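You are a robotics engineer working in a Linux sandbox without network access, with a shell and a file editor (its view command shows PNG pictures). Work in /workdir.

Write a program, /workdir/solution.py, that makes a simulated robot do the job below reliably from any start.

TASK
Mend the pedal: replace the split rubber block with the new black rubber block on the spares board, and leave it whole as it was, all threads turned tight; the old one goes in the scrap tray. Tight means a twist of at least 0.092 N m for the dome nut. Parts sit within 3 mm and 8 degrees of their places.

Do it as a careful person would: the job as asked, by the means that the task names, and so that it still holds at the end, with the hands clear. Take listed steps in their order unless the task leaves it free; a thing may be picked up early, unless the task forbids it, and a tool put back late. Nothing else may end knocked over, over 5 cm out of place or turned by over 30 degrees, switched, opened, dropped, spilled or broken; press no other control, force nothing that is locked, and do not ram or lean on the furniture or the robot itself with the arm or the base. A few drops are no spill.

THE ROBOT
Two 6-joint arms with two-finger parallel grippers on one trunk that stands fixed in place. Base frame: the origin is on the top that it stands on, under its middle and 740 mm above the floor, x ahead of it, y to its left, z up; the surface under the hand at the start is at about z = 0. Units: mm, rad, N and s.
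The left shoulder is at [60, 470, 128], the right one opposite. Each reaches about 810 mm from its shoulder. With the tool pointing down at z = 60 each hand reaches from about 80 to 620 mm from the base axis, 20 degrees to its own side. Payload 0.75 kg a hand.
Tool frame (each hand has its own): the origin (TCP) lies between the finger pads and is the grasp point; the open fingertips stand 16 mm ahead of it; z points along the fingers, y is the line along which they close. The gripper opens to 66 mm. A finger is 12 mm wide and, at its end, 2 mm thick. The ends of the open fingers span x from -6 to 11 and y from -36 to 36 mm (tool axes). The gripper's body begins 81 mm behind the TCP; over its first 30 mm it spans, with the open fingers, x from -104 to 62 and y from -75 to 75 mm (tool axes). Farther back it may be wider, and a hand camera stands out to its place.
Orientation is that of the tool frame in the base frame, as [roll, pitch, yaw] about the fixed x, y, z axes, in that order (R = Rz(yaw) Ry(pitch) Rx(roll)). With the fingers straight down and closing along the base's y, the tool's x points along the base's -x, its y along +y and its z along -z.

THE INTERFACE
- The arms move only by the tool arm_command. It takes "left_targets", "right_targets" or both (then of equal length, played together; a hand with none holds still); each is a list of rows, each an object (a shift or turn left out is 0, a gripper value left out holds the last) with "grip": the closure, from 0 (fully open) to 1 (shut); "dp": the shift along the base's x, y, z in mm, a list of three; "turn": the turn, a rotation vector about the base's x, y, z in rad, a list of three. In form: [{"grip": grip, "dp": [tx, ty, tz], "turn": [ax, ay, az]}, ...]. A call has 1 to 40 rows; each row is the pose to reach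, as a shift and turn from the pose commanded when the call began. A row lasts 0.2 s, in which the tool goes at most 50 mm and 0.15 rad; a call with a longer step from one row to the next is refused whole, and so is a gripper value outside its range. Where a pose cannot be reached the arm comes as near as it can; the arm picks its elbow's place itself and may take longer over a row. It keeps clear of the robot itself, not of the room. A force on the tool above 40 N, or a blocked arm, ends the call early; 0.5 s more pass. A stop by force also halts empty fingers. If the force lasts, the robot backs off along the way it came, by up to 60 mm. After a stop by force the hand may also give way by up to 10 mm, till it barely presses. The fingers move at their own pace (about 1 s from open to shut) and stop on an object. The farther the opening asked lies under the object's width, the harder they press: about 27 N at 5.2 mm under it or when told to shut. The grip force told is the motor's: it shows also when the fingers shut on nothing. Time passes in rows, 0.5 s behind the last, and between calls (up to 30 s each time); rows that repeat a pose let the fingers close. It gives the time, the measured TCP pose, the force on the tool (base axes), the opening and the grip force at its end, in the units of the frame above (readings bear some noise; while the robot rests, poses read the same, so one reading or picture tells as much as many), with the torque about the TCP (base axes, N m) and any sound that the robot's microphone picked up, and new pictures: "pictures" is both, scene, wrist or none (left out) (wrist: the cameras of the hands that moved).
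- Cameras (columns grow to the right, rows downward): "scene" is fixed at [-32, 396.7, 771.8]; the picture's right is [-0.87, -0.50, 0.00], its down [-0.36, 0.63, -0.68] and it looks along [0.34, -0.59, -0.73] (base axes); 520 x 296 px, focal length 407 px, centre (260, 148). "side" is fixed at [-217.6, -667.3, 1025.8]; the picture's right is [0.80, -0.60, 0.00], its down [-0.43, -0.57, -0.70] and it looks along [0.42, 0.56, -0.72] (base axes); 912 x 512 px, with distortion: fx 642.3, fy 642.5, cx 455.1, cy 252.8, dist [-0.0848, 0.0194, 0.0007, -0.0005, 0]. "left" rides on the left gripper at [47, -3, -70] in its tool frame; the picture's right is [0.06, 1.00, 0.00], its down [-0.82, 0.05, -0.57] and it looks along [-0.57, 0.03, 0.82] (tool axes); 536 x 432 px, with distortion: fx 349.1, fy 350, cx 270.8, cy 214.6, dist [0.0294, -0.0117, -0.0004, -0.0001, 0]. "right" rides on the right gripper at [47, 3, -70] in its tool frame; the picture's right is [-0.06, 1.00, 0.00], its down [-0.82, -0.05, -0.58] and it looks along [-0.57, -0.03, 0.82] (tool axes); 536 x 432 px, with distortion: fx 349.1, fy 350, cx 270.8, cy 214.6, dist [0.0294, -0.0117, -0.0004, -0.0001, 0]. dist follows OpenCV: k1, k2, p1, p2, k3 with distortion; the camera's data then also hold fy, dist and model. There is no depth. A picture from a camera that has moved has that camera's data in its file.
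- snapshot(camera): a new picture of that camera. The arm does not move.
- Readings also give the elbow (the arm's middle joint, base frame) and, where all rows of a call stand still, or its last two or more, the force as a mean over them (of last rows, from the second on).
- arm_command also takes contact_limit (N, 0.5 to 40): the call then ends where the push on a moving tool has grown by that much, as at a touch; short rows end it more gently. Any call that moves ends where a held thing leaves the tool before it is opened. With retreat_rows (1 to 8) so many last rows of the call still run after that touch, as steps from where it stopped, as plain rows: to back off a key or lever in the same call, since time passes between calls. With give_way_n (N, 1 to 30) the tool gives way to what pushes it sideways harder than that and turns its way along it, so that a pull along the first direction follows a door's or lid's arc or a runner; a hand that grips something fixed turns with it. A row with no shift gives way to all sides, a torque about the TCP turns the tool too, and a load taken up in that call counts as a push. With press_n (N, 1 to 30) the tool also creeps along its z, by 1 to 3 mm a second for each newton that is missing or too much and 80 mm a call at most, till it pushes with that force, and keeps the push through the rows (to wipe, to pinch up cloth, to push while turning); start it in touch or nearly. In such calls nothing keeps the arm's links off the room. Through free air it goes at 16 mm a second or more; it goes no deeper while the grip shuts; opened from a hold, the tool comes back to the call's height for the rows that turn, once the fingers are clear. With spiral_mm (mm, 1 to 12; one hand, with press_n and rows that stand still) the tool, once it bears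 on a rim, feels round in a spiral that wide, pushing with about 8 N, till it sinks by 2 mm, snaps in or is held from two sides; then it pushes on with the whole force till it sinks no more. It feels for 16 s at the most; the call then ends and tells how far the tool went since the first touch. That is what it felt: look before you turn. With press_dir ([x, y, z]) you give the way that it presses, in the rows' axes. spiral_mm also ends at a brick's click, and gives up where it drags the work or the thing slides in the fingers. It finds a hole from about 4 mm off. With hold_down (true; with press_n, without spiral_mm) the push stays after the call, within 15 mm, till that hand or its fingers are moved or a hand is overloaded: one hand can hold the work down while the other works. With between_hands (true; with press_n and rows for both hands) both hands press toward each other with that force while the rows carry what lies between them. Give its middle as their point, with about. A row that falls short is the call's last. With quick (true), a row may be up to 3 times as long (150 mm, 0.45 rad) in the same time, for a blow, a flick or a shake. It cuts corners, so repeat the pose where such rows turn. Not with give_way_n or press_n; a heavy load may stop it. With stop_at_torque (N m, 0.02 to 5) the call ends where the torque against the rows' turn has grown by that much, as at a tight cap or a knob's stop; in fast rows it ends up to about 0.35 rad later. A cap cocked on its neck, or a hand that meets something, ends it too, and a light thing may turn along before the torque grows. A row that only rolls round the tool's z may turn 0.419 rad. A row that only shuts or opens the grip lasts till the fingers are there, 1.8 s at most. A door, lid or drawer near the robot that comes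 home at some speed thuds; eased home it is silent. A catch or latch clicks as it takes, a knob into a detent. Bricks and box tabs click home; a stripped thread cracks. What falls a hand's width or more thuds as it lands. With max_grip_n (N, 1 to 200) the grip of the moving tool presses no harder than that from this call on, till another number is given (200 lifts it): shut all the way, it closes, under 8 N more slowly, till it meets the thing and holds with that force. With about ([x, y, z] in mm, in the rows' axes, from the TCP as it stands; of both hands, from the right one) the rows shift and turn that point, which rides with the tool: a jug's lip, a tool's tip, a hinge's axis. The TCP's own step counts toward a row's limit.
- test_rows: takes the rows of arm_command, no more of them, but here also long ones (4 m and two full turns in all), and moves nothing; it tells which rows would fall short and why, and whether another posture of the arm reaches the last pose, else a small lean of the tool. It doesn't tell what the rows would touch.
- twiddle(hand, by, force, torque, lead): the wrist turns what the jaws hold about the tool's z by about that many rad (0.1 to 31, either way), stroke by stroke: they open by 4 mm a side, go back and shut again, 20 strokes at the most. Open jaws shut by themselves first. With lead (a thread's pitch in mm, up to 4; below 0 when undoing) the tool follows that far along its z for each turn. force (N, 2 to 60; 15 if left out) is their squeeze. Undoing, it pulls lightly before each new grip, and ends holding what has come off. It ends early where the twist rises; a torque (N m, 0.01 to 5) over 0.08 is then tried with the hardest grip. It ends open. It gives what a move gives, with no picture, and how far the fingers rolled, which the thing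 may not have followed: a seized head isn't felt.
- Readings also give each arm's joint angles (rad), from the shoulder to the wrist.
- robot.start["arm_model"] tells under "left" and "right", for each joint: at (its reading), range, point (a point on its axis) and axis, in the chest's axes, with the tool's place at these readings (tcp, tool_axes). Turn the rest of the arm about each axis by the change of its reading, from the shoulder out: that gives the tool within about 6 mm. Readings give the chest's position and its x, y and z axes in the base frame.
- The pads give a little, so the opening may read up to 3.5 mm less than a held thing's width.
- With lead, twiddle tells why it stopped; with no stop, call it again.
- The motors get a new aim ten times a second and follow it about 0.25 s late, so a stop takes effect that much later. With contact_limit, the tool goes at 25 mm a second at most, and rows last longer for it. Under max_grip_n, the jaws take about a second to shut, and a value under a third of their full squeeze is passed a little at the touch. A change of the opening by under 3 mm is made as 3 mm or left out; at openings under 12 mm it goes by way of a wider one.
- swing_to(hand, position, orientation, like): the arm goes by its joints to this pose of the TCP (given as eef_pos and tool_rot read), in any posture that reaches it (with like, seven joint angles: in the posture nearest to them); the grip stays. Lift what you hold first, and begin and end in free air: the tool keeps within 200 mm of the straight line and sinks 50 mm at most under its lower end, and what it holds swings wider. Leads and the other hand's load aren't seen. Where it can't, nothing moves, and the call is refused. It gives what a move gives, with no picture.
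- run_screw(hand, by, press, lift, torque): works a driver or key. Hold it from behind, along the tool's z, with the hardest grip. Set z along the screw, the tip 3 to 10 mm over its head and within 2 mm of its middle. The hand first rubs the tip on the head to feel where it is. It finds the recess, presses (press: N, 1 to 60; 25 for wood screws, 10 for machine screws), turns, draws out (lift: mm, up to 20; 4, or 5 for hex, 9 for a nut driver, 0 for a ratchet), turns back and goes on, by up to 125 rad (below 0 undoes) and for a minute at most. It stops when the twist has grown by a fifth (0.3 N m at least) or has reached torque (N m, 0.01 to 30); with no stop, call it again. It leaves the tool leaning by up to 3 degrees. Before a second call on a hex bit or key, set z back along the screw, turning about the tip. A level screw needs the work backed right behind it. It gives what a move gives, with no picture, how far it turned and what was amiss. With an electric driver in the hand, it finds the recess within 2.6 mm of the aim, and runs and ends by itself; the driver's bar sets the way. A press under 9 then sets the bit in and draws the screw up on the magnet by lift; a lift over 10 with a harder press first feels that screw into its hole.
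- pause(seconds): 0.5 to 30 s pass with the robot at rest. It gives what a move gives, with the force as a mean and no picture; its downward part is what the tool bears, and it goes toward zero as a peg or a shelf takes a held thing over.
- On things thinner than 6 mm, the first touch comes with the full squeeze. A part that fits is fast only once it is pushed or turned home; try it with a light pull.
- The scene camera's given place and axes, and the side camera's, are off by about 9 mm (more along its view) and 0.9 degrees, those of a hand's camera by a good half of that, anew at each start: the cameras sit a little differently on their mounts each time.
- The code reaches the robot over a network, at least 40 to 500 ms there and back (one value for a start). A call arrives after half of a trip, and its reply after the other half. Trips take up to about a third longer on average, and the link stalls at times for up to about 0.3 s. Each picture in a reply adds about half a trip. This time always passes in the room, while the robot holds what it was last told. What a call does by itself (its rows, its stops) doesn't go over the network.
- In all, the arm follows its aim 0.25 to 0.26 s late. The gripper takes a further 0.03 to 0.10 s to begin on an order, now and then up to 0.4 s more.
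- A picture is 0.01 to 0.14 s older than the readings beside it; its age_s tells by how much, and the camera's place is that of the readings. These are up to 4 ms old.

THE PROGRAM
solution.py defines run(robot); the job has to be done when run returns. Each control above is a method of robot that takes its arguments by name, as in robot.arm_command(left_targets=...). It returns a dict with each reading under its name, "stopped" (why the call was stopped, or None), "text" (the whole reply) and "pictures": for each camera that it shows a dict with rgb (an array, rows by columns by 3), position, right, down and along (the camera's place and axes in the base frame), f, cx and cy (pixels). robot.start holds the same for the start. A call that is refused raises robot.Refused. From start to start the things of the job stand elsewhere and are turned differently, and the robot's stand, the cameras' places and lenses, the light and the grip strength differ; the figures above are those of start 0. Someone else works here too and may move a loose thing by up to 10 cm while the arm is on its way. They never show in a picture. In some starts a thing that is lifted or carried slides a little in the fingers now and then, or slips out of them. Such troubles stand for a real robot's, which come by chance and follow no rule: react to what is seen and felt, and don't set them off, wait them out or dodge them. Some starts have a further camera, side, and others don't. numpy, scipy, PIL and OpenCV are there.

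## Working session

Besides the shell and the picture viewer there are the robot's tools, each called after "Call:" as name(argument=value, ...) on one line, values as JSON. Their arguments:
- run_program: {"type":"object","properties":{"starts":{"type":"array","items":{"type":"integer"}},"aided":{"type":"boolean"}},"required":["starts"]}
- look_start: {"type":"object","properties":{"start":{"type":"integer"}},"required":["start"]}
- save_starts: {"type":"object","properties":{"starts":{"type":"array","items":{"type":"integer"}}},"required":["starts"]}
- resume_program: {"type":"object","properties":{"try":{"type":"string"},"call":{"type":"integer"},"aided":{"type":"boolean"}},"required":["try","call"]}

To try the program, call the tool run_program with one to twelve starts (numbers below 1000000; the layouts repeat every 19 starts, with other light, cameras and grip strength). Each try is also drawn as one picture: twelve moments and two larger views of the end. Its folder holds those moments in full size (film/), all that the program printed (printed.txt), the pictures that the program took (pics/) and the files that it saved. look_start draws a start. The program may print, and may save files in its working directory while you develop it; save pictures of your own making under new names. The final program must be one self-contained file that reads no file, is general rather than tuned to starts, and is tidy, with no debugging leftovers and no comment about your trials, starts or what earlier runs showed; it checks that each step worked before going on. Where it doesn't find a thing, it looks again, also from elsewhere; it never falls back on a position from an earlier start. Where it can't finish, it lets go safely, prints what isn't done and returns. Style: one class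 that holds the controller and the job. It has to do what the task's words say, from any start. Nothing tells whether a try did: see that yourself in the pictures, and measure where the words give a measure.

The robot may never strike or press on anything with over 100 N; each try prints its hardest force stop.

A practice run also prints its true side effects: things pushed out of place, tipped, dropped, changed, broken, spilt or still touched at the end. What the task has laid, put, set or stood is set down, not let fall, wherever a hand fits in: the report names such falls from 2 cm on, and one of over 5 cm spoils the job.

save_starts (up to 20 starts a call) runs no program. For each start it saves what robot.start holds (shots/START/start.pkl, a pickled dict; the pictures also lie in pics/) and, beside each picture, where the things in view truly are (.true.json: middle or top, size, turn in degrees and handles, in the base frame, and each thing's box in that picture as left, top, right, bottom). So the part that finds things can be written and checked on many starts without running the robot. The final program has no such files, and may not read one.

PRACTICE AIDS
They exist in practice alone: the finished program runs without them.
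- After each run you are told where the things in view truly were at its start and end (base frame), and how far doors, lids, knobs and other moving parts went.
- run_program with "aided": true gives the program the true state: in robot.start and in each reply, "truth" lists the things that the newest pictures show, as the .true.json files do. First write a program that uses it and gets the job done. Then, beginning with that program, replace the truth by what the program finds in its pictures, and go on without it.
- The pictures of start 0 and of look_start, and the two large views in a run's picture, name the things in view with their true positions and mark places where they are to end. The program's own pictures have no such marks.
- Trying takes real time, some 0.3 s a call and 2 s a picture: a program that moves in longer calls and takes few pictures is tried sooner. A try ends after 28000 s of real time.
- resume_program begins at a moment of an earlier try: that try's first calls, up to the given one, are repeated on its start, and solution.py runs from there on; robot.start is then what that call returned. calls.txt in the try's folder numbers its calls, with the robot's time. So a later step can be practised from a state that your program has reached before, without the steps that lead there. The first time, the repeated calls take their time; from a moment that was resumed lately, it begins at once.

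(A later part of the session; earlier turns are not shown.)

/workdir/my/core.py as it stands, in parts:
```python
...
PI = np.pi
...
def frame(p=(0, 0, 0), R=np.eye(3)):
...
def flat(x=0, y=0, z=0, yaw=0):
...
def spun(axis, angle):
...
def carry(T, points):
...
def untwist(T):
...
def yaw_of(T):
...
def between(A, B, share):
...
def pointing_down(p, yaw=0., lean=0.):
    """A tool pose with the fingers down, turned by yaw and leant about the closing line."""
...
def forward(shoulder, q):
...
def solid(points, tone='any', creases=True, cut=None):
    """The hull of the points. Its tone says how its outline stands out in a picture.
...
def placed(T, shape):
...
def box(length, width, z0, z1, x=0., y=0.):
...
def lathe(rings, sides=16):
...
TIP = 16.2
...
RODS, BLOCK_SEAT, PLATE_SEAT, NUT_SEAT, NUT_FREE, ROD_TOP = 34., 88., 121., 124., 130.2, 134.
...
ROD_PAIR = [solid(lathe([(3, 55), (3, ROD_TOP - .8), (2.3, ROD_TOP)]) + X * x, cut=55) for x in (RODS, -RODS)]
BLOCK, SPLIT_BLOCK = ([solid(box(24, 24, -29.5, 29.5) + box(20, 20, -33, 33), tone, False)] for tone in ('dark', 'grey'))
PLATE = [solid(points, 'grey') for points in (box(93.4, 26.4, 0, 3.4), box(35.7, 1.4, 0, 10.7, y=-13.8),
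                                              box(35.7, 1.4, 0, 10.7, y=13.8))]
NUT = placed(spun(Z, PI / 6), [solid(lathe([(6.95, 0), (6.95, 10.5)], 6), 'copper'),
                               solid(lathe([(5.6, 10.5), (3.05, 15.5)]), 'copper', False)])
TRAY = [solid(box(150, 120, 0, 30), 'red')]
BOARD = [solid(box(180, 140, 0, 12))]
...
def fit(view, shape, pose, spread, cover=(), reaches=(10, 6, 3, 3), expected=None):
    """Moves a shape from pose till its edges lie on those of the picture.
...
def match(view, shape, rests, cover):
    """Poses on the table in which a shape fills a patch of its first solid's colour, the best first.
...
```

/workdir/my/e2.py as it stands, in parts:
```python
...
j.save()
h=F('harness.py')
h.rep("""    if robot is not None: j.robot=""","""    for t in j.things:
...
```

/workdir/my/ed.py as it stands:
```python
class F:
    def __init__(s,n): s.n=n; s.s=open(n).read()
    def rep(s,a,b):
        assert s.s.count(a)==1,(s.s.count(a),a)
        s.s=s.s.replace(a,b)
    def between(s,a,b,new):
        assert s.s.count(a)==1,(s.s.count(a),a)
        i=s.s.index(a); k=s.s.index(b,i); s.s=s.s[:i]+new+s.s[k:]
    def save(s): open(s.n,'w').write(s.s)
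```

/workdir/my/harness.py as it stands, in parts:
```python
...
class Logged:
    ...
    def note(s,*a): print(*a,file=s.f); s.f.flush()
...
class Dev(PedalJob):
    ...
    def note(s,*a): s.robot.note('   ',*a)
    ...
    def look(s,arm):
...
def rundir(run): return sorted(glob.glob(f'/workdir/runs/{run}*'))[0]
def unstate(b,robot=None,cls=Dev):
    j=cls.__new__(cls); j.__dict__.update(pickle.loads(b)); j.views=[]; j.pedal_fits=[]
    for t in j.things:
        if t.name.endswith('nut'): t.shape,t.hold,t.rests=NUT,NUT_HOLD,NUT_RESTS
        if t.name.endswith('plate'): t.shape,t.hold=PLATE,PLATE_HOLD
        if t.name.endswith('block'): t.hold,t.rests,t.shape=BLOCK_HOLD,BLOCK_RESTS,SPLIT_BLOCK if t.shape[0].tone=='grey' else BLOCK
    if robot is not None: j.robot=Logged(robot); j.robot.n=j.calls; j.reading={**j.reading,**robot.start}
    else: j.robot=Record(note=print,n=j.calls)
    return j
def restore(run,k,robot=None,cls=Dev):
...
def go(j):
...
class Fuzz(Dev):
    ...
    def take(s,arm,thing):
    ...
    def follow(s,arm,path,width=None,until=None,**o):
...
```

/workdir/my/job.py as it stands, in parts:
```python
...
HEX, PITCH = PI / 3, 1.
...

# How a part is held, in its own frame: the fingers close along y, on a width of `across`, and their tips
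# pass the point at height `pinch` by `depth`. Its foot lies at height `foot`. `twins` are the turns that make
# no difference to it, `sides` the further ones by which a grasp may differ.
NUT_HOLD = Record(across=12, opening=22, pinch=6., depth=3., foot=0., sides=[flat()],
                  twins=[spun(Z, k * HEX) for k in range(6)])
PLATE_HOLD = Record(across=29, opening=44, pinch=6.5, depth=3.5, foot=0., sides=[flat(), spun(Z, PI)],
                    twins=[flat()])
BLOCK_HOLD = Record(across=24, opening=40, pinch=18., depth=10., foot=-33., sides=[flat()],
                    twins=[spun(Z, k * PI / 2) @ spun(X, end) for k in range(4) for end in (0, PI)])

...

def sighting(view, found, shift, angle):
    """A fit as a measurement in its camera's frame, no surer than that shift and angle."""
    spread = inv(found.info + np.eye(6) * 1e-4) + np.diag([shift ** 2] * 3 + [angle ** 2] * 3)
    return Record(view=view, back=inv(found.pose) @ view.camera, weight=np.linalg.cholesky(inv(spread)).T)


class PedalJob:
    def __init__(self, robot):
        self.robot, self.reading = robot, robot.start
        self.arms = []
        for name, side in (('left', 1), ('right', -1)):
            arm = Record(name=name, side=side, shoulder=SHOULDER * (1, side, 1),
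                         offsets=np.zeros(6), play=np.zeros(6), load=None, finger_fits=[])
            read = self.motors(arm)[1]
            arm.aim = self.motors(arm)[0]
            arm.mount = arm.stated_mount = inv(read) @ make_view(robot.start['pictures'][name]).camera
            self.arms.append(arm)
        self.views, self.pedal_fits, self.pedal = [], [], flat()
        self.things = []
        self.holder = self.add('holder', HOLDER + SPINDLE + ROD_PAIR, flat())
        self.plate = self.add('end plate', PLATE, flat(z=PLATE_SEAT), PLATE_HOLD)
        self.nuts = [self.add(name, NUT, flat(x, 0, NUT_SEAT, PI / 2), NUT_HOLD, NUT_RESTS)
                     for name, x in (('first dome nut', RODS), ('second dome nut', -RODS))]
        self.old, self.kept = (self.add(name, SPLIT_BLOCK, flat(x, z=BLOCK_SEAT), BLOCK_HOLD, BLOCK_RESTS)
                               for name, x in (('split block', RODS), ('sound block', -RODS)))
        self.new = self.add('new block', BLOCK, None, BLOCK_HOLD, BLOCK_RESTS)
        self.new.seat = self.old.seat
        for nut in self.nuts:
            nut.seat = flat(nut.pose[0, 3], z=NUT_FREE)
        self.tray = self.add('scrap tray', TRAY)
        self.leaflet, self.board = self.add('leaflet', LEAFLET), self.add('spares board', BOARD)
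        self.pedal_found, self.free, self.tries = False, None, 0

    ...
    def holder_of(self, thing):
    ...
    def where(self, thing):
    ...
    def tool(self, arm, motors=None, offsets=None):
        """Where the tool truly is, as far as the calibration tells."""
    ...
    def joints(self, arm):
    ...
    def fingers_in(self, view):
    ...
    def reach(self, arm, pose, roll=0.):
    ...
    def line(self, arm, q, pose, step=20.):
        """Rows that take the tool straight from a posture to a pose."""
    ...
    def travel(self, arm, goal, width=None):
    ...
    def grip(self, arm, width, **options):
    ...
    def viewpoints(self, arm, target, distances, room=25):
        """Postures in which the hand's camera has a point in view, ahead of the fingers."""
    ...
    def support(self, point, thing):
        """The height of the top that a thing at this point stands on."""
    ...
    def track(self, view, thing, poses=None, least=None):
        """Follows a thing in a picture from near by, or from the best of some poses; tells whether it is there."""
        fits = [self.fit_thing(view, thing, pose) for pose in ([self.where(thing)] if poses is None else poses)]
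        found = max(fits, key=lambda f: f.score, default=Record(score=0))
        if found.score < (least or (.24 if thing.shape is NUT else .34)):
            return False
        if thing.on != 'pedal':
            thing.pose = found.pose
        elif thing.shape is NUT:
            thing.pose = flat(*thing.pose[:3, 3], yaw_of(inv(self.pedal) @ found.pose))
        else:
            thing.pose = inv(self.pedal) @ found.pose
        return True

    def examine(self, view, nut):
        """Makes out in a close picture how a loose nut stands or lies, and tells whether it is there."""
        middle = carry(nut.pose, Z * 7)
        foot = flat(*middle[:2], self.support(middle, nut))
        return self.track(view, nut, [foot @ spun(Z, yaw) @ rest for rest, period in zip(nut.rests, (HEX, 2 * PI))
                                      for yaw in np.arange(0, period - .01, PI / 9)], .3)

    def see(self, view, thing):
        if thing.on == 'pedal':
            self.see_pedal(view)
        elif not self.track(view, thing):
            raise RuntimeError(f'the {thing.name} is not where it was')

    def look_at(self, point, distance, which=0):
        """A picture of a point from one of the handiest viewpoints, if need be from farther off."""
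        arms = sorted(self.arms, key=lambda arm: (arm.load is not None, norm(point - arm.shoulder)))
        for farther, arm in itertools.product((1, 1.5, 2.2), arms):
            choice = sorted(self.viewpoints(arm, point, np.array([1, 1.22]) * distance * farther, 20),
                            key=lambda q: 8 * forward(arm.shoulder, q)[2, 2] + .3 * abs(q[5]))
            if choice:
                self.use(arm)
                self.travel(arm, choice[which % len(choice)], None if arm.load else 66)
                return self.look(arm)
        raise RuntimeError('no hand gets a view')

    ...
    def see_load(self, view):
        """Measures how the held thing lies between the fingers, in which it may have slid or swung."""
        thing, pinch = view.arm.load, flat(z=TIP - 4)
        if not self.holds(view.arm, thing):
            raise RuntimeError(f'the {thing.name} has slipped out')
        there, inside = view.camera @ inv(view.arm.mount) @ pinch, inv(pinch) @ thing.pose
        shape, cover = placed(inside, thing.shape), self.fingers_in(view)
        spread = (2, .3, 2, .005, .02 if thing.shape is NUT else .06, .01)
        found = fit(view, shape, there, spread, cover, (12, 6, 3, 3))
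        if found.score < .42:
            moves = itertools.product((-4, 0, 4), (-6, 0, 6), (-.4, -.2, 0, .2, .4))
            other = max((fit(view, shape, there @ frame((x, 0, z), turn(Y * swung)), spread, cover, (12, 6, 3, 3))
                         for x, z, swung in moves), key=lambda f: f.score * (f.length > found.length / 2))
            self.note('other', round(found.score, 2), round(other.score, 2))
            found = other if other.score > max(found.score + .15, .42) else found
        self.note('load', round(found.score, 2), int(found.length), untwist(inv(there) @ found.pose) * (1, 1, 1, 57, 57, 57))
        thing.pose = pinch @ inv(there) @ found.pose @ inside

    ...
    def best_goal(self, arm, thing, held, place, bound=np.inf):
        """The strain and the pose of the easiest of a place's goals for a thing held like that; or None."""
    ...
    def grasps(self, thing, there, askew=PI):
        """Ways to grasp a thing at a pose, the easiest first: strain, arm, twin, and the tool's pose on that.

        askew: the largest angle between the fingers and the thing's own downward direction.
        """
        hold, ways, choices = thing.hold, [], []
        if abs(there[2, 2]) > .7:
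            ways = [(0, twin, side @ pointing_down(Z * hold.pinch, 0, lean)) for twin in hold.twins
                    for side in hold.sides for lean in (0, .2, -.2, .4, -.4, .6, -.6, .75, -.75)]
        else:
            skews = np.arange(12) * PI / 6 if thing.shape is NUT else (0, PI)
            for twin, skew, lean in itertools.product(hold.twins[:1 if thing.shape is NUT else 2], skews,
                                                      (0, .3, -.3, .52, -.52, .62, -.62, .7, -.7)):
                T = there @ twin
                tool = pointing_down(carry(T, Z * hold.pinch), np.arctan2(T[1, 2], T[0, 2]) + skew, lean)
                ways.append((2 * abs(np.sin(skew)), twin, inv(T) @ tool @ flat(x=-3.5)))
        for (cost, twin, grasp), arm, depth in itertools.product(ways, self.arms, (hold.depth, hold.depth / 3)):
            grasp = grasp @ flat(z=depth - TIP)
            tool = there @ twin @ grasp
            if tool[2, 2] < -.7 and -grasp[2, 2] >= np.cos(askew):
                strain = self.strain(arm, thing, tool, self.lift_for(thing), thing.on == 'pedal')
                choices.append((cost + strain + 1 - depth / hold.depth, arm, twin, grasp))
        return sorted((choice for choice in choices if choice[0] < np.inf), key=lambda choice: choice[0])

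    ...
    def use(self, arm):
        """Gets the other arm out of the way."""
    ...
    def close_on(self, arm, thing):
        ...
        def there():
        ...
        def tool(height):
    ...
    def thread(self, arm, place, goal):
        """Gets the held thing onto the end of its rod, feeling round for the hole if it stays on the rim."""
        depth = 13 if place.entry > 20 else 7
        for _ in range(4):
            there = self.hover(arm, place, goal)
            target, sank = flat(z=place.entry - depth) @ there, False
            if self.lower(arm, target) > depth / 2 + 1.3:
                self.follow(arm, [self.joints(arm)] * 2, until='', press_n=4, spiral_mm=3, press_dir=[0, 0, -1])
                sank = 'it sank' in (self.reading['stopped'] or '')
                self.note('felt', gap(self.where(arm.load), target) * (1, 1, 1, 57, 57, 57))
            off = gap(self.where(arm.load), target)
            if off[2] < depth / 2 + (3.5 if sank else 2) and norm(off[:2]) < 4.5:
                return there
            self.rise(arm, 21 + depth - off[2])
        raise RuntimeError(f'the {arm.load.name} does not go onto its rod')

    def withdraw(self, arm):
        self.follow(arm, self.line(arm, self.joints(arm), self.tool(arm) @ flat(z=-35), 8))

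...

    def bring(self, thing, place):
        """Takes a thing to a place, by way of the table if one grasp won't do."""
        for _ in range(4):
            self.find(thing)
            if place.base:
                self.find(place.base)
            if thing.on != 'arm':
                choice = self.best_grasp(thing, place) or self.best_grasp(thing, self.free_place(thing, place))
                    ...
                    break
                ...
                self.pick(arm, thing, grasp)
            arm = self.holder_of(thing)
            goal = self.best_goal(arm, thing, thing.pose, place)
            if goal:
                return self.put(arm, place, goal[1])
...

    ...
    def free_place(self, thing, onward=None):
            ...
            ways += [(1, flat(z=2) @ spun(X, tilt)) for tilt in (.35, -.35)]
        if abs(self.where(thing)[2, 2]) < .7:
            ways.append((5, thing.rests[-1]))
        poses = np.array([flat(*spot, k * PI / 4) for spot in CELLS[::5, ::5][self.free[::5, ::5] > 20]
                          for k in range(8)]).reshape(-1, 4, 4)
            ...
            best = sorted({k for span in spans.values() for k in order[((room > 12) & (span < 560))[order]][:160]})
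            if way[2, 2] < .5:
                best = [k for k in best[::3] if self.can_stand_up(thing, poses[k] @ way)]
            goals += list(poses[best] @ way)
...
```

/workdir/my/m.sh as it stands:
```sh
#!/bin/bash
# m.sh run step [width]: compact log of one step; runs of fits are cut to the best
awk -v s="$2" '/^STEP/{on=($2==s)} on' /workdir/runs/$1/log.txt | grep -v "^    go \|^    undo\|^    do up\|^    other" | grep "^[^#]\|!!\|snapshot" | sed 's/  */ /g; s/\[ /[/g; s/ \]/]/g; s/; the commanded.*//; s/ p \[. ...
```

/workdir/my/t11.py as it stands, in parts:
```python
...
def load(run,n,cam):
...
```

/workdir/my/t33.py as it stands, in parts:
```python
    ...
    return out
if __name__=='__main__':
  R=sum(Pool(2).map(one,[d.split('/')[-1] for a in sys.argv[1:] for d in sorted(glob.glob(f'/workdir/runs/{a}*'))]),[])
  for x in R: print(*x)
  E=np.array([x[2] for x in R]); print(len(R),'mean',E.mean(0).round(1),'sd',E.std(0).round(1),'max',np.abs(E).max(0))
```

```bash
cd /workdir/my; cat > /tmp/e.py <<'E'
from ed import F
f=F('job.py')
f.rep("""        shape, cover = placed(inside, thing.shape), self.fingers_in(view)
        spread = (2,""","""        shape = placed(np.diag([1, thing.hold.squashed, 1, 1]) @ inside, thing.shape)
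        cover = self.fingers_in(view)
        spread = (2,""")
f.rep("""# How a part is held, in its own frame: the fingers close along y, on a width of `across`, and their tips
# pass the point at height `pinch` by `depth`. Its foot lies at height `foot`. `twins` are the turns that make
# no difference to it, `sides` the further ones by which a grasp may differ.
NUT_HOLD = Record(across=12, opening=22, pinch=6., depth=3., foot=0., sides=[flat()],
                  twins=[spun(Z, k * HEX) for k in range(6)])
PLATE_HOLD = Record(across=29, opening=44, pinch=6.5, depth=3.5, foot=0., sides=[flat(), spun(Z, PI)],
                    twins=[flat()])
BLOCK_HOLD = Record(across=24, opening=40, pinch=18., depth=10., foot=-33., sides=[flat()],
""","""# How a part is held, in its own frame: the fingers close along y, on a width of `across` that is `squashed` to
# that share, and their tips pass the point at height `pinch` by `depth`. Its foot lies at height `foot`.
# `twins` are the turns that make no difference to it, `sides` the further ones by which a grasp may differ.
NUT_HOLD = Record(across=12, squashed=1, opening=22, pinch=6., depth=3., foot=0., sides=[flat()],
                  twins=[spun(Z, k * HEX) for k in range(6)])
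PLATE_HOLD = Record(across=29, squashed=1, opening=44, pinch=6.5, depth=3.5, foot=0., sides=[flat(), spun(Z, PI)],
                    twins=[flat()])
BLOCK_HOLD = Record(across=24, squashed=.95, opening=40, pinch=18., depth=10., foot=-33., sides=[flat()],
""")
f.save()
E
PYTHONPATH=. python /tmp/e.py
sed -i 's/^if __name__/import os\nBLOCK_HOLD.squashed=float(os.environ.get("SQ",.95))\nif __name__/; s/^  E=np.array/  print(np.mean([x[7] for x in R]))\n  E=np.array/' t33.py
for s in 1 .97 .95 .93 .91; do echo $s; SQ=$s python t33.py 031 032 034 | tail -2; done; python t33.py 031 032 034
```

```text
1
0.6431578947368422
19 mean [ 1.4 -0.   3.3] sd [0.7 0.6 1.4] max [2.4 1.2 6.2]
.97
0.6336842105263158
19 mean [ 0.6 -0.1  1.7] sd [0.6 0.6 1.1] max [1.5 1.  4. ]
.95
0.6273684210526316
19 mean [ 0.1 -0.1  1. ] sd [1.  0.6 1.1] max [3.2 1.2 3.1]
.93
0.6021052631578946
19 mean [-0.4 -0.   0.2] sd [1.  0.6 0.9] max [3.8 1.2 2. ]
.91
0.5705263157894735
19 mean [-0.7 -0.  -0.6] sd [1.1 0.6 1. ] max [4.3 1.1 3.2]
03112 r [ 0.9 -1.1  1.3] ped 0.69 152 load 0.65 -3.1 tilt 2 2.1 aside 1 lean 12
03116 l [0.9 0.  1.5] ped 0.75 103 load 0.7 3.1 tilt 1 0.7 aside 1 lean 1
03117 l [-0.5 -0.1 -1. ] ped 0.83 124 load 0.58 0.0 tilt 1 1.7 aside 3 lean 22
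03119 l [0.8 0.5 0.5] ped 0.77 83 load 0.57 -0.0 tilt 0 0.3 aside 4 lean 11
0312 r [0.7 0.6 0.2] ped 0.79 175 load 0.66 -3.1 tilt 2 1.5 aside 0 lean 35
03120 l [ 0.6 -0.9  0.4] ped 0.79 89 load 0.64 3.1 tilt 1 0.7 aside 1 lean 2
03127 l [1.  0.3 0.8] ped 0.73 124 load 0.68 -0.0 tilt 1 0.3 aside 1 lean 11
03136 l [-0.8 -1.1  0.2] ped 0.78 132 load 0.53 -0.0 tilt 1 1.3 aside 1 lean 20
03144 l [-3.2  0.3  0.1] ped 0.65 104 load 0.64 3.1 tilt 2 1.0 aside 3 lean 1
0318 l [ 0.3 -0.2 -0.7] ped 0.7 129 load 0.6 -0.0 tilt 2 1.9 aside 5 lean 10
0318 r [ 0.1 -0.8  3. ] ped 0.59 132 load 0.6 -3.1 tilt 0 0.3 aside 3 lean 11
03221 r [-0.1 -0.   1.1] ped 0.7 99 load 0.71 -0.0 tilt 1 1.1 aside 26 lean 1
03222 r [ 0.5 -0.1  0.4] ped 0.73 126 load 0.73 -0.0 tilt 2 1.6 aside 28 lean 2
03224 l [0.3 0.6 2.4] ped 0.69 120 load 0.61 -0.0 tilt 0 0.0 aside 26 lean 11
03225 l [-0.6 -0.2  1.1] ped 0.78 104 load 0.68 3.1 tilt 1 0.7 aside 2 lean 1
03226 l [-0.8  0.2  1. ] ped 0.71 109 load 0.63 -3.1 tilt 1 1.1 aside 24 lean 1
0328 l [1.3 1.2 3.1] ped 0.72 122 load 0.54 0.0 tilt 2 2.4 aside 25 lean 12
034109 l [-0.3 -0.7  1.9] ped 0.67 130 load 0.62 -0.0 tilt 1 0.4 aside 26 lean 11
034128 l [ 0.8 -0.1  0.8] ped 0.73 123 load 0.55 -0.0 tilt 3 1.7 aside 25 lean 12
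0.6273684210526316
19 mean [ 0.1 -0.1  1. ] sd [1.  0.6 1.1] max [3.2 1.2 3.1]
```

```bash
cd /workdir/my; cat > /tmp/e.py <<'E'
from ed import F
f=F('core.py')
f.rep("""BLOCK, SPLIT_BLOCK = ([solid(box(24, 24, -29.5, 29.5) + box(20, 20, -33, 33), tone, False)] for tone in ('dark', 'grey'))
""","""BLOCK, SPLIT_BLOCK = ([solid(box(24, 24, -29.5, 29.5) + box(20, 20, -33, 33), tone, False)]
                      for tone in ('dark', 'grey'))
""")
f.rep("""                               solid(lathe([(5.6, 10.5), (3.05, 15.5)]), 'copper', False)])
""","""                               solid(lathe([(5.6, 10.5), (3.05, 15.5)]), 'copper', False),
                               solid(lathe([(3.2, -.1), (3.1, .5)]), 'dark', False, .5)])
""")
f.save()
f=F('job.py')
f.between("# How a part is held, in its own frame","def sighting","""# How a part is held, in its own frame: the fingers close along y, on a width of `across` that is `squashed` to
# that share, and their tips pass the point at height `pinch` by `depth`; when it is upside down, the point
# `under`. Its foot lies at height `foot`. `twins` are the turns that make no difference to it, `sides` the
# further ones by which a grasp may differ.
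NUT_HOLD = Record(across=12, squashed=1, opening=22, pinch=6., under=(0, 0, 5), depth=3., foot=0.,
                  sides=[flat()], twins=[spun(Z, k * HEX) for k in range(6)])
PLATE_HOLD = Record(across=28, squashed=1, opening=44, pinch=6.5, under=(-27, 0, 3), depth=3.5, foot=0.,
                    sides=[flat(), spun(Z, PI)], twins=[flat()])
BLOCK_HOLD = Record(across=24, squashed=.955, opening=40, pinch=18., under=None, depth=10., foot=-33.,
                    sides=[flat()], twins=[spun(Z, k * PI / 2) @ spun(X, end) for k in range(4) for end in (0, PI)])

# The ways in which things may rest on a level top, the upright one first.
NUT_RESTS = [flat(), flat(z=15.5) @ spun(X, PI), flat(z=6) @ spun(Y, PI / 2) @ flat(z=-7, yaw=PI / 2)]
PLATE_RESTS = [flat(), flat(z=10.7) @ spun(X, PI)]
BLOCK_RESTS = [flat(z=33), flat(z=12) @ spun(Y, PI / 2)]


""")
f.rep("flat(z=PLATE_SEAT), PLATE_HOLD)","flat(z=PLATE_SEAT), PLATE_HOLD, PLATE_RESTS)")
f.between("    def examine(self","    def see(self",'''    def examine(self, view, thing):
        """Makes out in a close picture which way up a loose nut or the plate rests, and tells whether it is there."""
        middle = carry(thing.pose, Z * 7)
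        foot = flat(*middle[:2], self.support(middle, thing), yaw_of(thing.pose))
        yaws = [np.arange(0, period - .01, PI / 9) if thing.shape is NUT else [0] for period in (HEX, HEX, 2 * PI)]
        return self.track(view, thing, [foot @ spun(Z, yaw) @ rest for rest, some in zip(thing.rests, yaws)
                                        for yaw in some], .3)

''')
f.rep('''    def look_at(self, point, distance, which=0):
        """A picture of a point from one of the handiest viewpoints, if need be from farther off."""
''','''    def look_at(self, point, distance, which=0, across=0 * X):
        """A picture of a point from one of the handiest viewpoints, if need be from farther off.

        across: a direction that is better seen from the side.
        """
        def awkward(q):
            T = forward(arm.shoulder, q)
            return 8 * T[2, 2] + .3 * abs(q[5]) + 3 * abs(T[:3, 0] @ across)

''')
f.rep("""            choice = sorted(self.viewpoints(arm, point, np.array([1, 1.22]) * distance * farther, 20),
                            key=lambda q: 8 * forward(arm.shoulder, q)[2, 2] + .3 * abs(q[5]))
""","""            choice = sorted(self.viewpoints(arm, point, np.array([1, 1.22]) * distance * farther, 20), key=awkward)
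""")
f.rep("""        if thing.shape is NUT:
            found = self.track(view, thing, poses, .15) and self.examine(
                self.look_at(thing.pose[:3, 3], 135, self.tries), thing)
        else:
            found = self.track(view, thing, poses, thing.hold and .44 - .02 * self.tries)
""","""        found = self.track(view, thing, poses, .15 if thing.shape is NUT else thing.hold and .44 - .02 * self.tries)
        if found and thing.shape is NUT:
            found = self.examine(self.look_at(thing.pose[:3, 3], 135, self.tries), thing)
        if found and thing is self.plate:
            found = self.examine(self.look_at(thing.pose[:3, 3], 150, self.tries, thing.pose[:3, 0]), thing)
""")
f.rep("""            ways = [(0, twin, side @ pointing_down(Z * hold.pinch, 0, lean)) for twin in hold.twins
                    for side in hold.sides for lean in (0, .2, -.2, .4, -.4, .6, -.6, .75, -.75)]
""","""            pinch = frame(hold.under) @ spun(X, PI) if there[2, 2] < 0 and hold.under else flat(z=hold.pinch)
            ways = [(0, twin, side @ pinch @ pointing_down(0 * Z, 0, lean)) for twin in hold.twins
                    for side in hold.sides for lean in (0, .2, -.2, .4, -.4, .6, -.6, .75, -.75)]
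""")
f.rep("        depth = 13 if place.entry > 20 else 7\n","        depth = 20 if place.entry > 20 else 7\n")
f.rep("""            arm = self.holder_of(thing)
            goal = self.best_goal(arm, thing, thing.pose, place)
""","""            if thing is self.plate and thing.pose[2, 2] > 0:
                self.hand_over(self.holder_of(thing))
            arm = self.holder_of(thing)
            goal = self.best_goal(arm, thing, thing.pose, place)
""")
f.rep("""    def bring(self, thing, place):""",'''    def hand_over(self, giver):
        """Turns the held plate over: the other hand takes it from the opposite side."""
        thing, taker = giver.load, next(arm for arm in self.arms if arm is not giver)
        meeting = {arm.name: frame((250, 0, 300), np.c_[Z, -arm.side * X, -arm.side * Y]) for arm in self.arms}
        self.use(giver)
        self.travel(giver, self.reach(giver, meeting[giver.name] @ flat(z=-100)))
        self.travel(taker, self.reach(taker, meeting[taker.name] @ flat(z=-100)), 66)
        self.go(giver, meeting[giver.name] @ flat(z=-TIP), near=5)
        self.see_load(self.look(giver))
        pose = self.where(thing)
        grasp = max((side @ pointing_down(Z * (thing.hold.pinch - thing.hold.depth + TIP)) for side in thing.hold.sides),
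                    key=lambda grasp: (pose @ grasp)[2, 0])
        for back in (50, 22):
            self.go(taker, pose @ grasp @ flat(z=-back), near=2, tries=2)
            view = self.look(taker)
            found = fit(view, thing.shape, pose, (8, 8, 8, .05, .05, .05), self.fingers_in(view), (20, 12, 6, 3, 3))
            self.note('pass', round(found.score, 2), int(found.length), untwist(inv(pose) @ found.pose) * (1, 1, 1, 57, 57, 57))
            pose = found.pose if found.score > .3 else pose
        self.go(taker, pose @ grasp, step=8, near=1.5, tries=2)
        self.close_on(taker, thing)
        giver.load, taker.load, thing.pose = None, thing, inv(self.tool(taker)) @ pose
        self.take(taker, thing)
        self.grip(giver, 66)
        for arm in (giver, taker):
            self.withdraw(arm, 80)

    def bring(self, thing, place):''')
f.rep("""    def withdraw(self, arm):
        self.follow(arm, self.line(arm, self.joints(arm), self.tool(arm) @ flat(z=-35), 8))""","""    def withdraw(self, arm, by=35):
        self.follow(arm, self.line(arm, self.joints(arm), self.tool(arm) @ flat(z=-by), 8))""")
f.rep("""        if abs(self.where(thing)[2, 2]) < .7:
            ways.append((5, thing.rests[-1]))
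""","""        if thing.shape is NUT and self.where(thing)[2, 2] < -.7:
            ways.append((5, flat(z=9) @ spun(Y, 1.9) @ flat(z=-7)))
        elif max((self.where(thing) @ twin)[2, 2] for twin in thing.hold.twins) < .7:
            ways.append((5, thing.rests[-1]))
""")
f.rep("            if way[2, 2] < .5:\n","            if abs(way[2, 2]) < .5:\n")
f.save()
f=F('harness.py')
f.rep("t.shape,t.hold=PLATE,PLATE_HOLD","t.shape,t.hold,t.rests=PLATE,PLATE_HOLD,PLATE_RESTS")
f.save()
E
PYTHONPATH=. python /tmp/e.py
cat > t34.py <<'E'
# examine stats: for each logged examine view, best score per rest vs truth tilt
from harness import *
import sys,re
from multiprocessing import Pool
def one(run):
    out=[]; n=None; cnt={}
    for l in open(rundir(run)+'/log.txt'):
        if 'snapshot' in l: n=int(l.split()[0][1:])
        m=re.match(r'    fit (\w+ dome nut)',l)
        if m: cnt[n,m[1]]=cnt.get((n,m[1]),0)+1
    for (n,name),c in cnt.items():
        if c<20: continue
        j,v=view(run,n); t=[t for t in j.things if t.name==name][0]; rec=[]; j.note=lambda *a:rec.append(a)
        if t.on!='table': continue
        j.examine(v,t)
        us=[u for u in v.truth if u['name']=='dome nut']
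        if not us: continue
        u=min(us,key=lambda u:norm(u['centre']-t.pose[:3,3]))
        b=[max([r[2]*(r[4]>.35) for r in rec if round(r[-1])==k],default=0) for k in (1,-1,0)]
        true={0:0,2:1,1:2}[round(u['tilt']/90)]
        out.append((run,n,true,np.array(b),round(b[true]-max(np.delete(b,true)),2),round(norm(u['centre']-carry(t.pose,Z*7.7)))))
    return out
if __name__=='__main__':
  R=sum(Pool(2).map(one,[d.split('/')[-1] for a in sys.argv[1:] for d in sorted(glob.glob(f'/workdir/runs/{a}*'))]),[])
  for k in range(3):
    r=[x for x in R if x[2]==k and x[5]<15]; print(k,len(r),np.percentile([x[4] for x in r],(0,10,50)) if r else '',np.percentile([x[3][k] for x in r],(0,10,50)) if r else '')
    for x in r:
        if x[4]<.06: print(*x)
E
timeout 550 python t34.py 031 032
```

```text
0 46 [0.1  0.12 0.17] [0.46 0.49 0.57]
1 9 [0.2  0.22 0.23] [0.5  0.52 0.56]
2 12 [0.02 0.1  0.29] [0.17 0.3  0.58]
032_start24 668 2 [0.15 0.13 0.17] 0.02 12
```

```bash
cd /workdir/my; cat >> harness.py <<'E'
def resume(robot,cls=Dev):
    """finds the logged step that began at this moment"""
    t=robot.start['t']; best=[]
    for f in glob.glob('/workdir/runs/*/log.txt'):
        for l in open(f):
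            if l.startswith('STEP'):
                tt=float(l.split()[-1])
                if abs(tt-t)<8:
                    run,k=f.split('/')[-2],int(l.split()[1])
                    if k and run[:3]>='031' and os.path.exists(f[:-7]+f'st/s{k}.pkl'):
                        r=pickle.load(open(f[:-7]+f'st/s{k}.pkl','rb'))['reading']
                        best.append((abs(tt-t)+sum(norm(np.subtract(r[a+'_eef_pos'],robot.start[a+'_eef_pos'])) for a in('left','right')),run,k))
    d,run,k=min(best); j=restore(run,k,robot,cls); j.note('resumed',run,k,d)
    if j.views: pickle.dump([{a:b for a,b in v.__dict__.items() if a!='arm'} for v in j.views],open((os.makedirs('st',exist_ok=True),'st/views.pkl')[1],'wb'))
    return j
E
grep "^STEP 5" ../runs/031*/log.txt | cut -c9-; cat > ../solution.py <<'E'
import sys; sys.path.insert(0,'/workdir/my')
from harness import *
def run(robot):
    j=resume(robot,Fuzz); r=np.random.default_rng()
    j.drops={('end plate',5):r.uniform(40,160),('end plate',8):r.uniform(100,220)}; j.stop=9; go(j)
E
```

```text
031_start12/log.txt:STEP 5 take_off ['end plate'] after call 183 t 379.3
031_start16/log.txt:STEP 5 take_off ['end plate'] after call 186 t 471.4
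031_start17/log.txt:STEP 5 take_off ['end plate'] after call 190 t 396.7
031_start19/log.txt:STEP 5 take_off ['end plate'] after call 174 t 381.6
031_start2/log.txt:STEP 5 take_off ['end plate'] after call 199 t 427.6
031_start20/log.txt:STEP 5 take_off ['end plate'] after call 175 t 376.7
031_start27/log.txt:STEP 5 take_off ['end plate'] after call 208 t 456.8
031_start36/log.txt:STEP 5 take_off ['end plate'] after call 186 t 401.3
031_start44/log.txt:STEP 5 take_off ['end plate'] after call 187 t 425.1
031_start8/log.txt:STEP 5 take_off ['end plate'] after call 190 t 438.6
```

Call:
resume_program(try="031_start12", call=183, aided=true)

```text
start 12: the program ran to its end; ended at 844 s after 237 calls; force stops 0; side effects: none; picture: runs/035_start12/film.png
truly, at the start (base frame, mm): pedal holder middle [334.0, 29.0, 67.0], turned -84.0 degrees; black rubber block middle [330.0, 63.0, 88.0], turned -84.0 degrees; black rubber block middle [213.0, -25.0, 33.0], turned -57.0 degrees; pedal end plate middle [334.0, 29.0, 126.0], turned -84.0 degrees; dome nut middle [330.0, 63.0, 132.0], turned -84.0 degrees; dome nut middle [338.0, -5.0, 132.0], turned -84.0 degrees; split rubber block middle [338.0, -5.0, 88.0], turned -84.0 degrees; scrap tray top [267.0, -164.0, 4.0], turned -108.0 degrees; scrap tray middle [267.0, -164.0, 15.0], turned -108.0 degrees; spares board middle [271.0, 228.0, 16.0], turned -91.0 degrees; pedal leaflet middle [538.0, 46.0, 133.0], turned -92.0 degrees; folded blue shorts middle [361.0, -460.0, 24.0], turned -89.0 degrees; folded blue shorts middle [367.0, -454.0, 8.0], turned -91.0 degrees
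truly, at the end (base frame, mm): pedal holder middle [334.0, 29.0, 67.0], turned -84.0 degrees; black rubber block middle [330.0, 63.0, 88.0], turned -84.0 degrees; black rubber block middle [338.0, -5.0, 88.0], turned 96.0 degrees; pedal end plate middle [423.0, 16.0, 6.0], turned -93.0 degrees; dome nut middle [138.0, 120.0, 8.0], turned -151.0 degrees; dome nut middle [138.0, 44.0, 8.0], turned -45.0 degrees; split rubber block middle [268.0, -162.0, 37.0], turned -152.0 degrees; scrap tray top [267.0, -164.0, 4.0], turned -108.0 degrees; pedal leaflet middle [538.0, 46.0, 133.0], turned -92.0 degrees; scrap tray middle [267.0, -164.0, 15.0], turned -108.0 degrees; spares board middle [271.0, 228.0, 16.0], turned -91.0 degrees; folded blue shorts middle [361.0, -460.0, 24.0], turned -89.0 degrees; folded blue shorts middle [367.0, -454.0, 8.0], turned -91.0 degrees; orange t-shirt middle [634.0, -355.0, 35.0], its own corners (two of the hem, then the upper outer ends) [[553.0, -350.0, 2.0], [629.0, -332.0, 1.0], [650.0, -453.0, 1.0], [573.0, -282.0, 3.0]], the middle of its top edge [726.0, -407.0, 2.0], 17% lying open
Trouble: practice drop.
Trouble: there is no way to take the end plate to its place.
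Trouble: there is no way to take the end plate to its place.
Trouble: there is no way to take the end plate to its place.
Trouble: the end plate is not to be seen.
Trouble: there is no way to take the end plate to its place.
Trouble: there is no way to take the end plate to its place.
Trouble: there is no way to take the end plate to its place.
```

Call:
resume_program(try="031_start16", call=186, aided=true)

```text
start 16: the program ran to its end; ended at 756 s after 132 calls; force stops 0; side effects: none; picture: runs/036_start16/film.png
truly, at the start (base frame, mm): pedal holder middle [139.0, 115.0, 67.0], turned -120.0 degrees; black rubber block middle [157.0, 144.0, 88.0], turned -120.0 degrees; black rubber block middle [322.0, 344.0, 33.0], turned -40.0 degrees; pedal end plate middle [139.0, 115.0, 126.0], turned -120.0 degrees; dome nut middle [157.0, 144.0, 132.0], turned -120.0 degrees; dome nut middle [122.0, 85.0, 132.0], turned -120.0 degrees; split rubber block middle [122.0, 85.0, 88.0], turned -120.0 degrees; scrap tray top [196.0, -78.0, 4.0], turned -78.0 degrees; folded orange t-shirt middle [310.0, 557.0, 31.0], turned -89.0 degrees; folded orange t-shirt middle [318.0, 562.0, 10.0], turned -91.0 degrees; folded blue shorts middle [311.0, -360.0, 24.0], turned -89.0 degrees; folded blue shorts middle [317.0, -354.0, 8.0], turned -91.0 degrees; spares board middle [220.0, 308.0, 16.0], turned -90.0 degrees; blue shorts middle [572.0, 516.0, 34.0], its own corners (two of the hem, then the upper outer ends) [[523.0, 525.0, 1.0], [530.0, 406.0, 1.0], [638.0, 394.0, 4.0], [664.0, 543.0, 3.0]], the middle of its top edge [592.0, 438.0, 1.0], 18% lying open; pedal leaflet middle [479.0, 105.0, 133.0], turned -84.0 degrees
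truly, at the end (base frame, mm): pedal holder middle [139.0, 115.0, 67.0], turned -120.0 degrees; black rubber block middle [157.0, 144.0, 88.0], turned -120.0 degrees; black rubber block middle [123.0, 85.0, 88.0], turned 150.0 degrees; pedal end plate middle [140.0, 114.0, 127.0], turned -120.0 degrees; dome nut middle [234.0, 60.0, 8.0], turned -16.0 degrees; dome nut middle [313.0, 123.0, 8.0], turned -105.0 degrees; split rubber block middle [196.0, -78.0, 37.0], turned -169.0 degrees; scrap tray top [196.0, -79.0, 4.0], turned -78.0 degrees; scrap tray middle [196.0, -79.0, 15.0], turned -78.0 degrees; spares board middle [220.0, 308.0, 16.0], turned -90.0 degrees; folded blue shorts middle [311.0, -360.0, 24.0], turned -89.0 degrees; folded blue shorts middle [317.0, -354.0, 8.0], turned -91.0 degrees; pedal leaflet middle [479.0, 105.0, 133.0], turned -84.0 degrees; orange t-shirt middle [584.0, -255.0, 35.0], its own corners (two of the hem, then the upper outer ends) [[503.0, -250.0, 2.0], [579.0, -232.0, 1.0], [600.0, -353.0, 1.0], [523.0, -182.0, 3.0]], the middle of its top edge [676.0, -307.0, 2.0], 17% lying open
Trouble: practice drop.
Trouble: practice drop.
```

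Call:
resume_program(try="031_start17", call=190, aided=true)

```text
start 17: the program ran to its end; ended at 840 s after 238 calls; force stops 0; side effects: none; picture: runs/037_start17/film.png
truly, at the start (base frame, mm): pedal holder middle [348.0, 9.0, 67.0], turned -79.0 degrees; black rubber block middle [342.0, 43.0, 88.0], turned -79.0 degrees; black rubber block middle [282.0, 145.0, 45.0], turned 86.0 degrees; pedal end plate middle [348.0, 9.0, 126.0], turned -79.0 degrees; dome nut middle [342.0, 43.0, 132.0], turned -79.0 degrees; dome nut middle [354.0, -24.0, 132.0], turned -79.0 degrees; split rubber block middle [354.0, -24.0, 88.0], turned -79.0 degrees; scrap tray top [263.0, -171.0, 4.0], turned -104.0 degrees; spares board middle [282.0, 221.0, 16.0], turned -97.0 degrees; scrap tray middle [263.0, -171.0, 15.0], turned -104.0 degrees; pedal leaflet middle [554.0, -2.0, 133.0], turned -91.0 degrees; folded blue shorts middle [361.0, -460.0, 24.0], turned -89.0 degrees; folded orange t-shirt middle [359.0, 457.0, 31.0], turned -89.0 degrees
truly, at the end (base frame, mm): pedal holder middle [348.0, 9.0, 67.0], turned -79.0 degrees; black rubber block middle [341.0, 42.0, 88.0], turned -79.0 degrees; black rubber block middle [354.0, -25.0, 88.0], turned -169.0 degrees; pedal end plate middle [423.0, 25.0, 6.0], turned -79.0 degrees; dome nut middle [143.0, 78.0, 8.0], turned -17.0 degrees; dome nut middle [201.0, 23.0, 8.0], turned 45.0 degrees; split rubber block middle [262.0, -170.0, 37.0], turned 76.0 degrees; scrap tray top [263.0, -171.0, 4.0], turned -104.0 degrees; pedal leaflet middle [556.0, -2.0, 133.0], turned -91.0 degrees; spares board middle [282.0, 221.0, 16.0], turned -97.0 degrees; scrap tray middle [263.0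, -171.0, 15.0], turned -104.0 degrees; folded blue shorts middle [361.0, -460.0, 24.0], turned -89.0 degrees; folded blue shorts middle [367.0, -454.0, 8.0], turned -91.0 degrees; clamped yellow frame middle [415.0, -3.0, -290.0], turned -90.0 degrees; orange t-shirt middle [634.0, -355.0, 35.0], its own corners (two of the hem, then the upper outer ends) [[553.0, -350.0, 2.0], [629.0, -332.0, 1.0], [650.0, -453.0, 1.0], [573.0, -282.0, 3.0]], the middle of its top edge [726.0, -407.0, 2.0], 17% lying open; blue shorts middle [622.0, 417.0, 34.0], its own corners (two of the hem, then the upper outer ends) [[573.0, 425.0, 1.0], [580.0, 306.0, 1.0], [687.0, 295.0, 4.0], [713.0, 443.0, 3.0]], the middle of its top edge [642.0, 338.0, 1.0], 18% lying open
Trouble: practice drop.
Trouble: something is in the split block's way.
Trouble: something is in the split block's way.
Trouble: there is no way to take the end plate to its place.
Trouble: there is no way to take the end plate to its place.
Trouble: there is no way to take the end plate to its place.
Trouble: there is no way to take the end plate to its place.
Trouble: there is no way to take the end plate to its place.
Trouble: there is no way to take the end plate to its place.
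Trouble: there is no way to take the end plate to its place.
```

```bash
cd /workdir/my; for r in 035_start12 036_start16 037_start17; do ./m.sh $r 5 150 | cut -c1-150 | grep -v "^ match" | head -24; done; ./m.sh 037_start17 6 150; ./m.sh 036_start16 8 150 | head -24
```

```text
STEP 5 take_off ['end plate'] after call 183 t 379.4
 grasp end plate left [0. -0. 0.] [0. 0. 19.2]
#188:'left'} pedal 0.63 366 [0.74 0.02 0.41 -0.07 0.39 0.09]
#190:'left'} pedal 0.6 421 [-0.24 0.1 -0.01 0.1 -0.04 0.]
#195:'left'} pedal 0.63 483 [-0.22 -0.15 -0.22 -0.03 -0.05 0.04]
 DROP ('end plate', 5) [349.32 41.74 167.19]
 TROUBLE practice drop
#208:'left'} OFF end plate table [423.0, 16.0, 6.0] yaw -93.0 tilt 0 err [72.8 -25.8 -165.4]
#210:'left'} fit end plate 0.19 272 0.99 [1.06 6.02 -0.17 0.02 -0.04 4.01] 1.0
#213:'left'}#215:'left'}#217:'left'}#219:'left'}#223:'right'}#225:'right'}#227:'right'}#229:'right'}#232:'left'} match 0.81 0.79 [431.53 7.7 0.] 1.0
 fit end plate 0.59 123 0.75 [-4.95 1.95 -0.01 -0.06 -0.06 -3.81] 1.0 /3
#235:'right'} fit end plate 0.68 224 0.89 [-1.35 1.39 0.15 -0.03 0.04 0.23] 1.0
STEP 5 take_off ['end plate'] after call 186 t 472.0
 grasp end plate left [0. -0. 0.] [0. 0. 19.2]
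#189:'left'} pedal 0.63 393 [0.78 -0.66 0.97 0.19 0.28 -0.03]
#192:'left'} pedal 0.61 433 [0.37 1.74 -1.19 0.1 0.21 0.08]
#195:'left'} OFF end plate pedal [139.0, 115.0, 127.0] yaw -120.0 tilt 0 err [-9.3 -0.4 1.1]
 pedal 0.59 488 [-0.37 -1.14 0.66 -0.08 -0.21 0.13]
 DROP ('end plate', 5) [92.51 223.27 184.44]
#199 arm l r1 t 496.3 Tz 0.0 w 36.0 g 0.1 q6 -0.33 !! heard: thud
 TROUBLE practice drop
#208:'left'} OFF end plate table [82.0, 223.0, 6.0] yaw -96.0 tilt 0 err [-10.5 -1.1 -183.]
#210:'left'} match 0.79 1.03 [92.02 224.15 0.] 1.0
 fit end plate 0.61 163 0.83 [1.32 -0.71 0.11 0.01 0.05 -1.14] 1.0 /3
#212:'left'} fit end plate 0.55 266 0.88 [-0.27 -0. 0.62 -0.05 -0.01 -0.13] 1.0
STEP 5 take_off ['end plate'] after call 190 t 396.8
 grasp end plate left [0. -0. 0.] [0. 0. 19.2]
#194:'left'} pedal 0.68 378 [0.33 0.02 -0.75 0.05 0.59 -0.16]
#197:'left'} pedal 0.67 433 [0.11 0.11 0.7 -0.11 -0.13 0.04]
#204:'left'} pedal 0.7 489 [0.14 -0.21 -0.1 -0.06 0.06 0.]
 DROP ('end plate', 5) [356.77 31.15 168.92]
 TROUBLE practice drop
#217:'left'} OFF end plate table [423.0, 25.0, 6.0] yaw -79.0 tilt 0 err [65.9 -6.3 -174.7]
#219:'left'} fit end plate 0.15 285 0.92 [1.23 -1.39 -0.99 -0.02 0.04 3.77] 1.0
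#222:'left'}#224:'left'}#226:'left'}#228:'left'}#232:'right'}#234:'right'}#236:'right'}#238:'right'}#241:'left'} match 0.74 1.03 [418.53 26.18 0.] 1.0
 fit end plate 0.66 113 0.93 [2.37 2.92 -0.06 -0.05 -0.02 0.47] 1.0 /3
#243:'left'} fit end plate 0.68 216 0.97 [0.54 -0.28 -0.39 -0.08 0.1 -0.26] 1.0
STEP 6 scrap ['split block'] after call 243 t 486.7
#246:'right'} match 0.92 0.86 [260.17 -166.9 0.] 1.0
 fit scrap tray 0.57 226 0.96 [-0.04 0.76 -1.66 0.51 0. -0.58] 1.0 /2
 grasp split block right [0. 0.2 0.] [1.23 0. 24.08]
#251:'right'} pedal 0.61 256 [0.51 -0.57 0.31 -0.11 -0.19 -0.43]
#254:'right'} pedal 0.58 295 [0.04 0.13 0.02 -0.07 -0.01 0.11]
#259:'right'} pedal 0.48 348 [-0.3 -0.36 -0.17 0.31 -0.03 0.01]
#268:'right'} truth split block arm [263.0, -166.0, 57.0] yaw 122.0 tilt 1 err [-0. -3.1 -0.7]
 load 0.7 101 [0.14 -0.07 -1.02 -0.26 -0.52 0.06]
 fit scrap tray 0.57 186 0.86 [-1.66 -2.19 -1.35 0.77 -0.21 0.26] 1.0
 hover [1.26 5.53 20.88 0.22 0.53 -0.06]
#273:'right'} truth split block arm [262.0, -172.0, 37.0] yaw 122.0 tilt 1 err [-0.6 -2.8 -0.7]
 load 0.74 101 [0.03 0.02 -0.2 -0.01 -0.37 -0.1]
 fit scrap tray 0.66 194 0.82 [0.35 0.53 -0.64 0.07 -0.05 -0.27] 1.0
 hover [0.5 -1.35 0.69 0.23 0.37 0.42]
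 lower [0.16 0.03 8.47 0.25 -0.28 0.35] [-2.2, -4.0, 17.7]
 TROUBLE something is in the split block's way
#282:'left'} truth split block arm [291.0, -402.0, 271.0] yaw 17.0 tilt 10 err [-1.7 -3.1 -2.1]
#284:'left'} truth split block arm [291.0, -402.0, 271.0] yaw 17.0 tilt 10 err [-1.6 -3.1 -2.2]
 match 0.86 0.99 [262.35 -169.76 0.] 1.0
 fit scrap tray 0.58 323 0.89 [1.41 -1.77 0.74 -0.17 -0.33 0.1] 1.0 /2
#289:'right'} truth split block arm [263.0, -172.0, 54.0] yaw 77.0 tilt 0 err [0.3 -2.8 -0.7]
 load 0.65 99 [-0.34 0.07 -0.32 -0.06 -2.26 -0.04]
 fit scrap tray 0.81 120 0.93 [0.35 3.08 -1.58 -0.3 0.09 -0.41] 1.0
 hover [-1.25 -3.04 18.61 2.46 -0.55 0.58]
#294:'right'} truth split block arm [264.0, -169.0, 37.0] yaw 76.0 tilt 2 err [-0. -3.5 -1.2]
 load 0.66 99 [-0.05 0. 0.06 -0.07 0.02 -0.01]
 fit scrap tray 0.8 127 0.92 [-0.05 -0.46 0. -0.31 0.09 -0.09] 1.0
 hover [0.09 0.84 1.72 0.68 -0.22 0.17]
 lower [0.66 0.87 9.7 0.87 -0.66 0.15] [-1.0, 0.0, 27.1]
 TROUBLE something is in the split block's way
#303:'left'} truth split block arm [294.0, -402.0, 271.0] yaw 17.0 tilt 11 err [-2.1 -3.1 -2.3]
#305:'left'} truth split block arm [294.0, -402.0, 271.0] yaw 17.0 tilt 11 err [-1.6 -2.9 -2.]
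 match 0.83 0.91 [259.55 -170.46 0.] 1.0
 fit scrap tray 0.56 261 0.85 [2.3 1.78 -2.34 0.15 -0.01 -7.55] 1.0 /2
#309:'right'} truth split block arm [261.0, -173.0, 55.0] yaw 77.0 tilt 2 err [-0.1 -3.5 -0.5]
 load 0.65 99 [0.28 0.02 -0.06 -0.05 0.33 -0.11]
 fit scrap tray 0.66 123 0.94 [0.96 -1.41 0.64 0.11 -0.06 -0.37] 1.0
 hover [-1.55 0.66 15.35 -0.48 0.52 0.68]
#314:'right'} truth split block arm [262.0, -172.0, 39.0] yaw 76.0 tilt 2 err [0.4 -2.5 -1.4]
 load 0.65 99 [-0.04 -0.01 0.03 -0.01 -0.02 -0.04]
 fit scrap tray 0.72 127 0.92 [-0.78 1.8 -1.28 0.11 0.01 0.26] 1.0
 hover [-0.32 -0.87 1.37 -0.12 0.14 -0.01]
 lower [0.42 1.89 6.88 0.65 -0.04 -0.02] [-2.9, -2.2, 21.5]
#318:'right'} fit split block 0.74 78 0.96 [-1.08 -0.98 -0.28 -0.19 0.01 0.08] 1.0
STEP 8 put_on ['end plate'] after call 268 t 654.2
 grasp end plate left [0. -0. 0.] [0. 0. 19.2]
#271:'left'} fit end plate 0.65 191 0.88 [0.12 0.79 0.44 0.16 -0.09 0.02] 1.0
#273:'left'} fit end plate 0.66 224 0.88 [0.13 0.12 -0.05 0.26 -0.03 -0.05] 1.0
#278:'left'} fit end plate 0.67 268 0.89 [0.18 -0.76 -0.74 0.07 -0.11 -0.04] 1.0
 DROP ('end plate', 8) [92.96 224.31 116.71]
#282 arm l r1 t 678.7 Tz -0.01 w 36.0 g 0.0 q6 -0.314 !! heard: thud
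 TROUBLE practice drop
#291:'left'} OFF end plate table [83.0, 224.0, 6.0] yaw -96.0 tilt 0 err [-9.7 -0. -116.6]
#293:'left'} match 0.81 1.03 [92.44 224.34 0.] 1.0
 match 0.76 1.03 [93.64 226.04 10.7] -1.0
 fit end plate 0.57 171 0.87 [0.48 -0.9 0.38 -0.05 0.08 -1.54] 1.0 /3
#295:'left'} fit end plate 0.52 262 0.9 [0.83 1.03 0.89 -0.09 0. 0.41] 1.0 /2
 grasp end plate left [0. -0. 0.] [0. 0. 19.2]
#298:'left'} fit end plate 0.68 189 0.88 [0.01 0.4 -0.14 0.2 -0.08 0.03] 1.0
#300:'left'} fit end plate 0.64 222 0.88 [0.2 -0.5 0.09 0.25 -0.13 -0.06] 1.0
#305:'left'} fit end plate 0.69 266 0.88 [-0.34 -0.19 -0.4 0.05 -0.07 -0.09] 1.0
#310:'left'} truth end plate arm [139.0, 114.0, 155.0] yaw -121.0 tilt 3 err [-8.4 -0. -4.6]
 load 0.57 229 [-0.61 0.11 4.09 -0.15 1.55 0.18]
 pedal 0.83 77 [-0.03 0.04 0.78 -0.01 0. -0.05]
 hover [-1.08 -0.87 10.55 1.55 -0.81 -0.51]
#312:'left'} truth end plate arm [140.0, 115.0, 145.0] yaw -120.0 tilt 1 err [-8. 1.4 -0.]
 load 0.6 227 [0.24 0.01 0.31 -0.08 1.1 -0.03]
 pedal 0.83 80 [-0.29 0.11 -0.48 0.02 -0.01 0.03]
```

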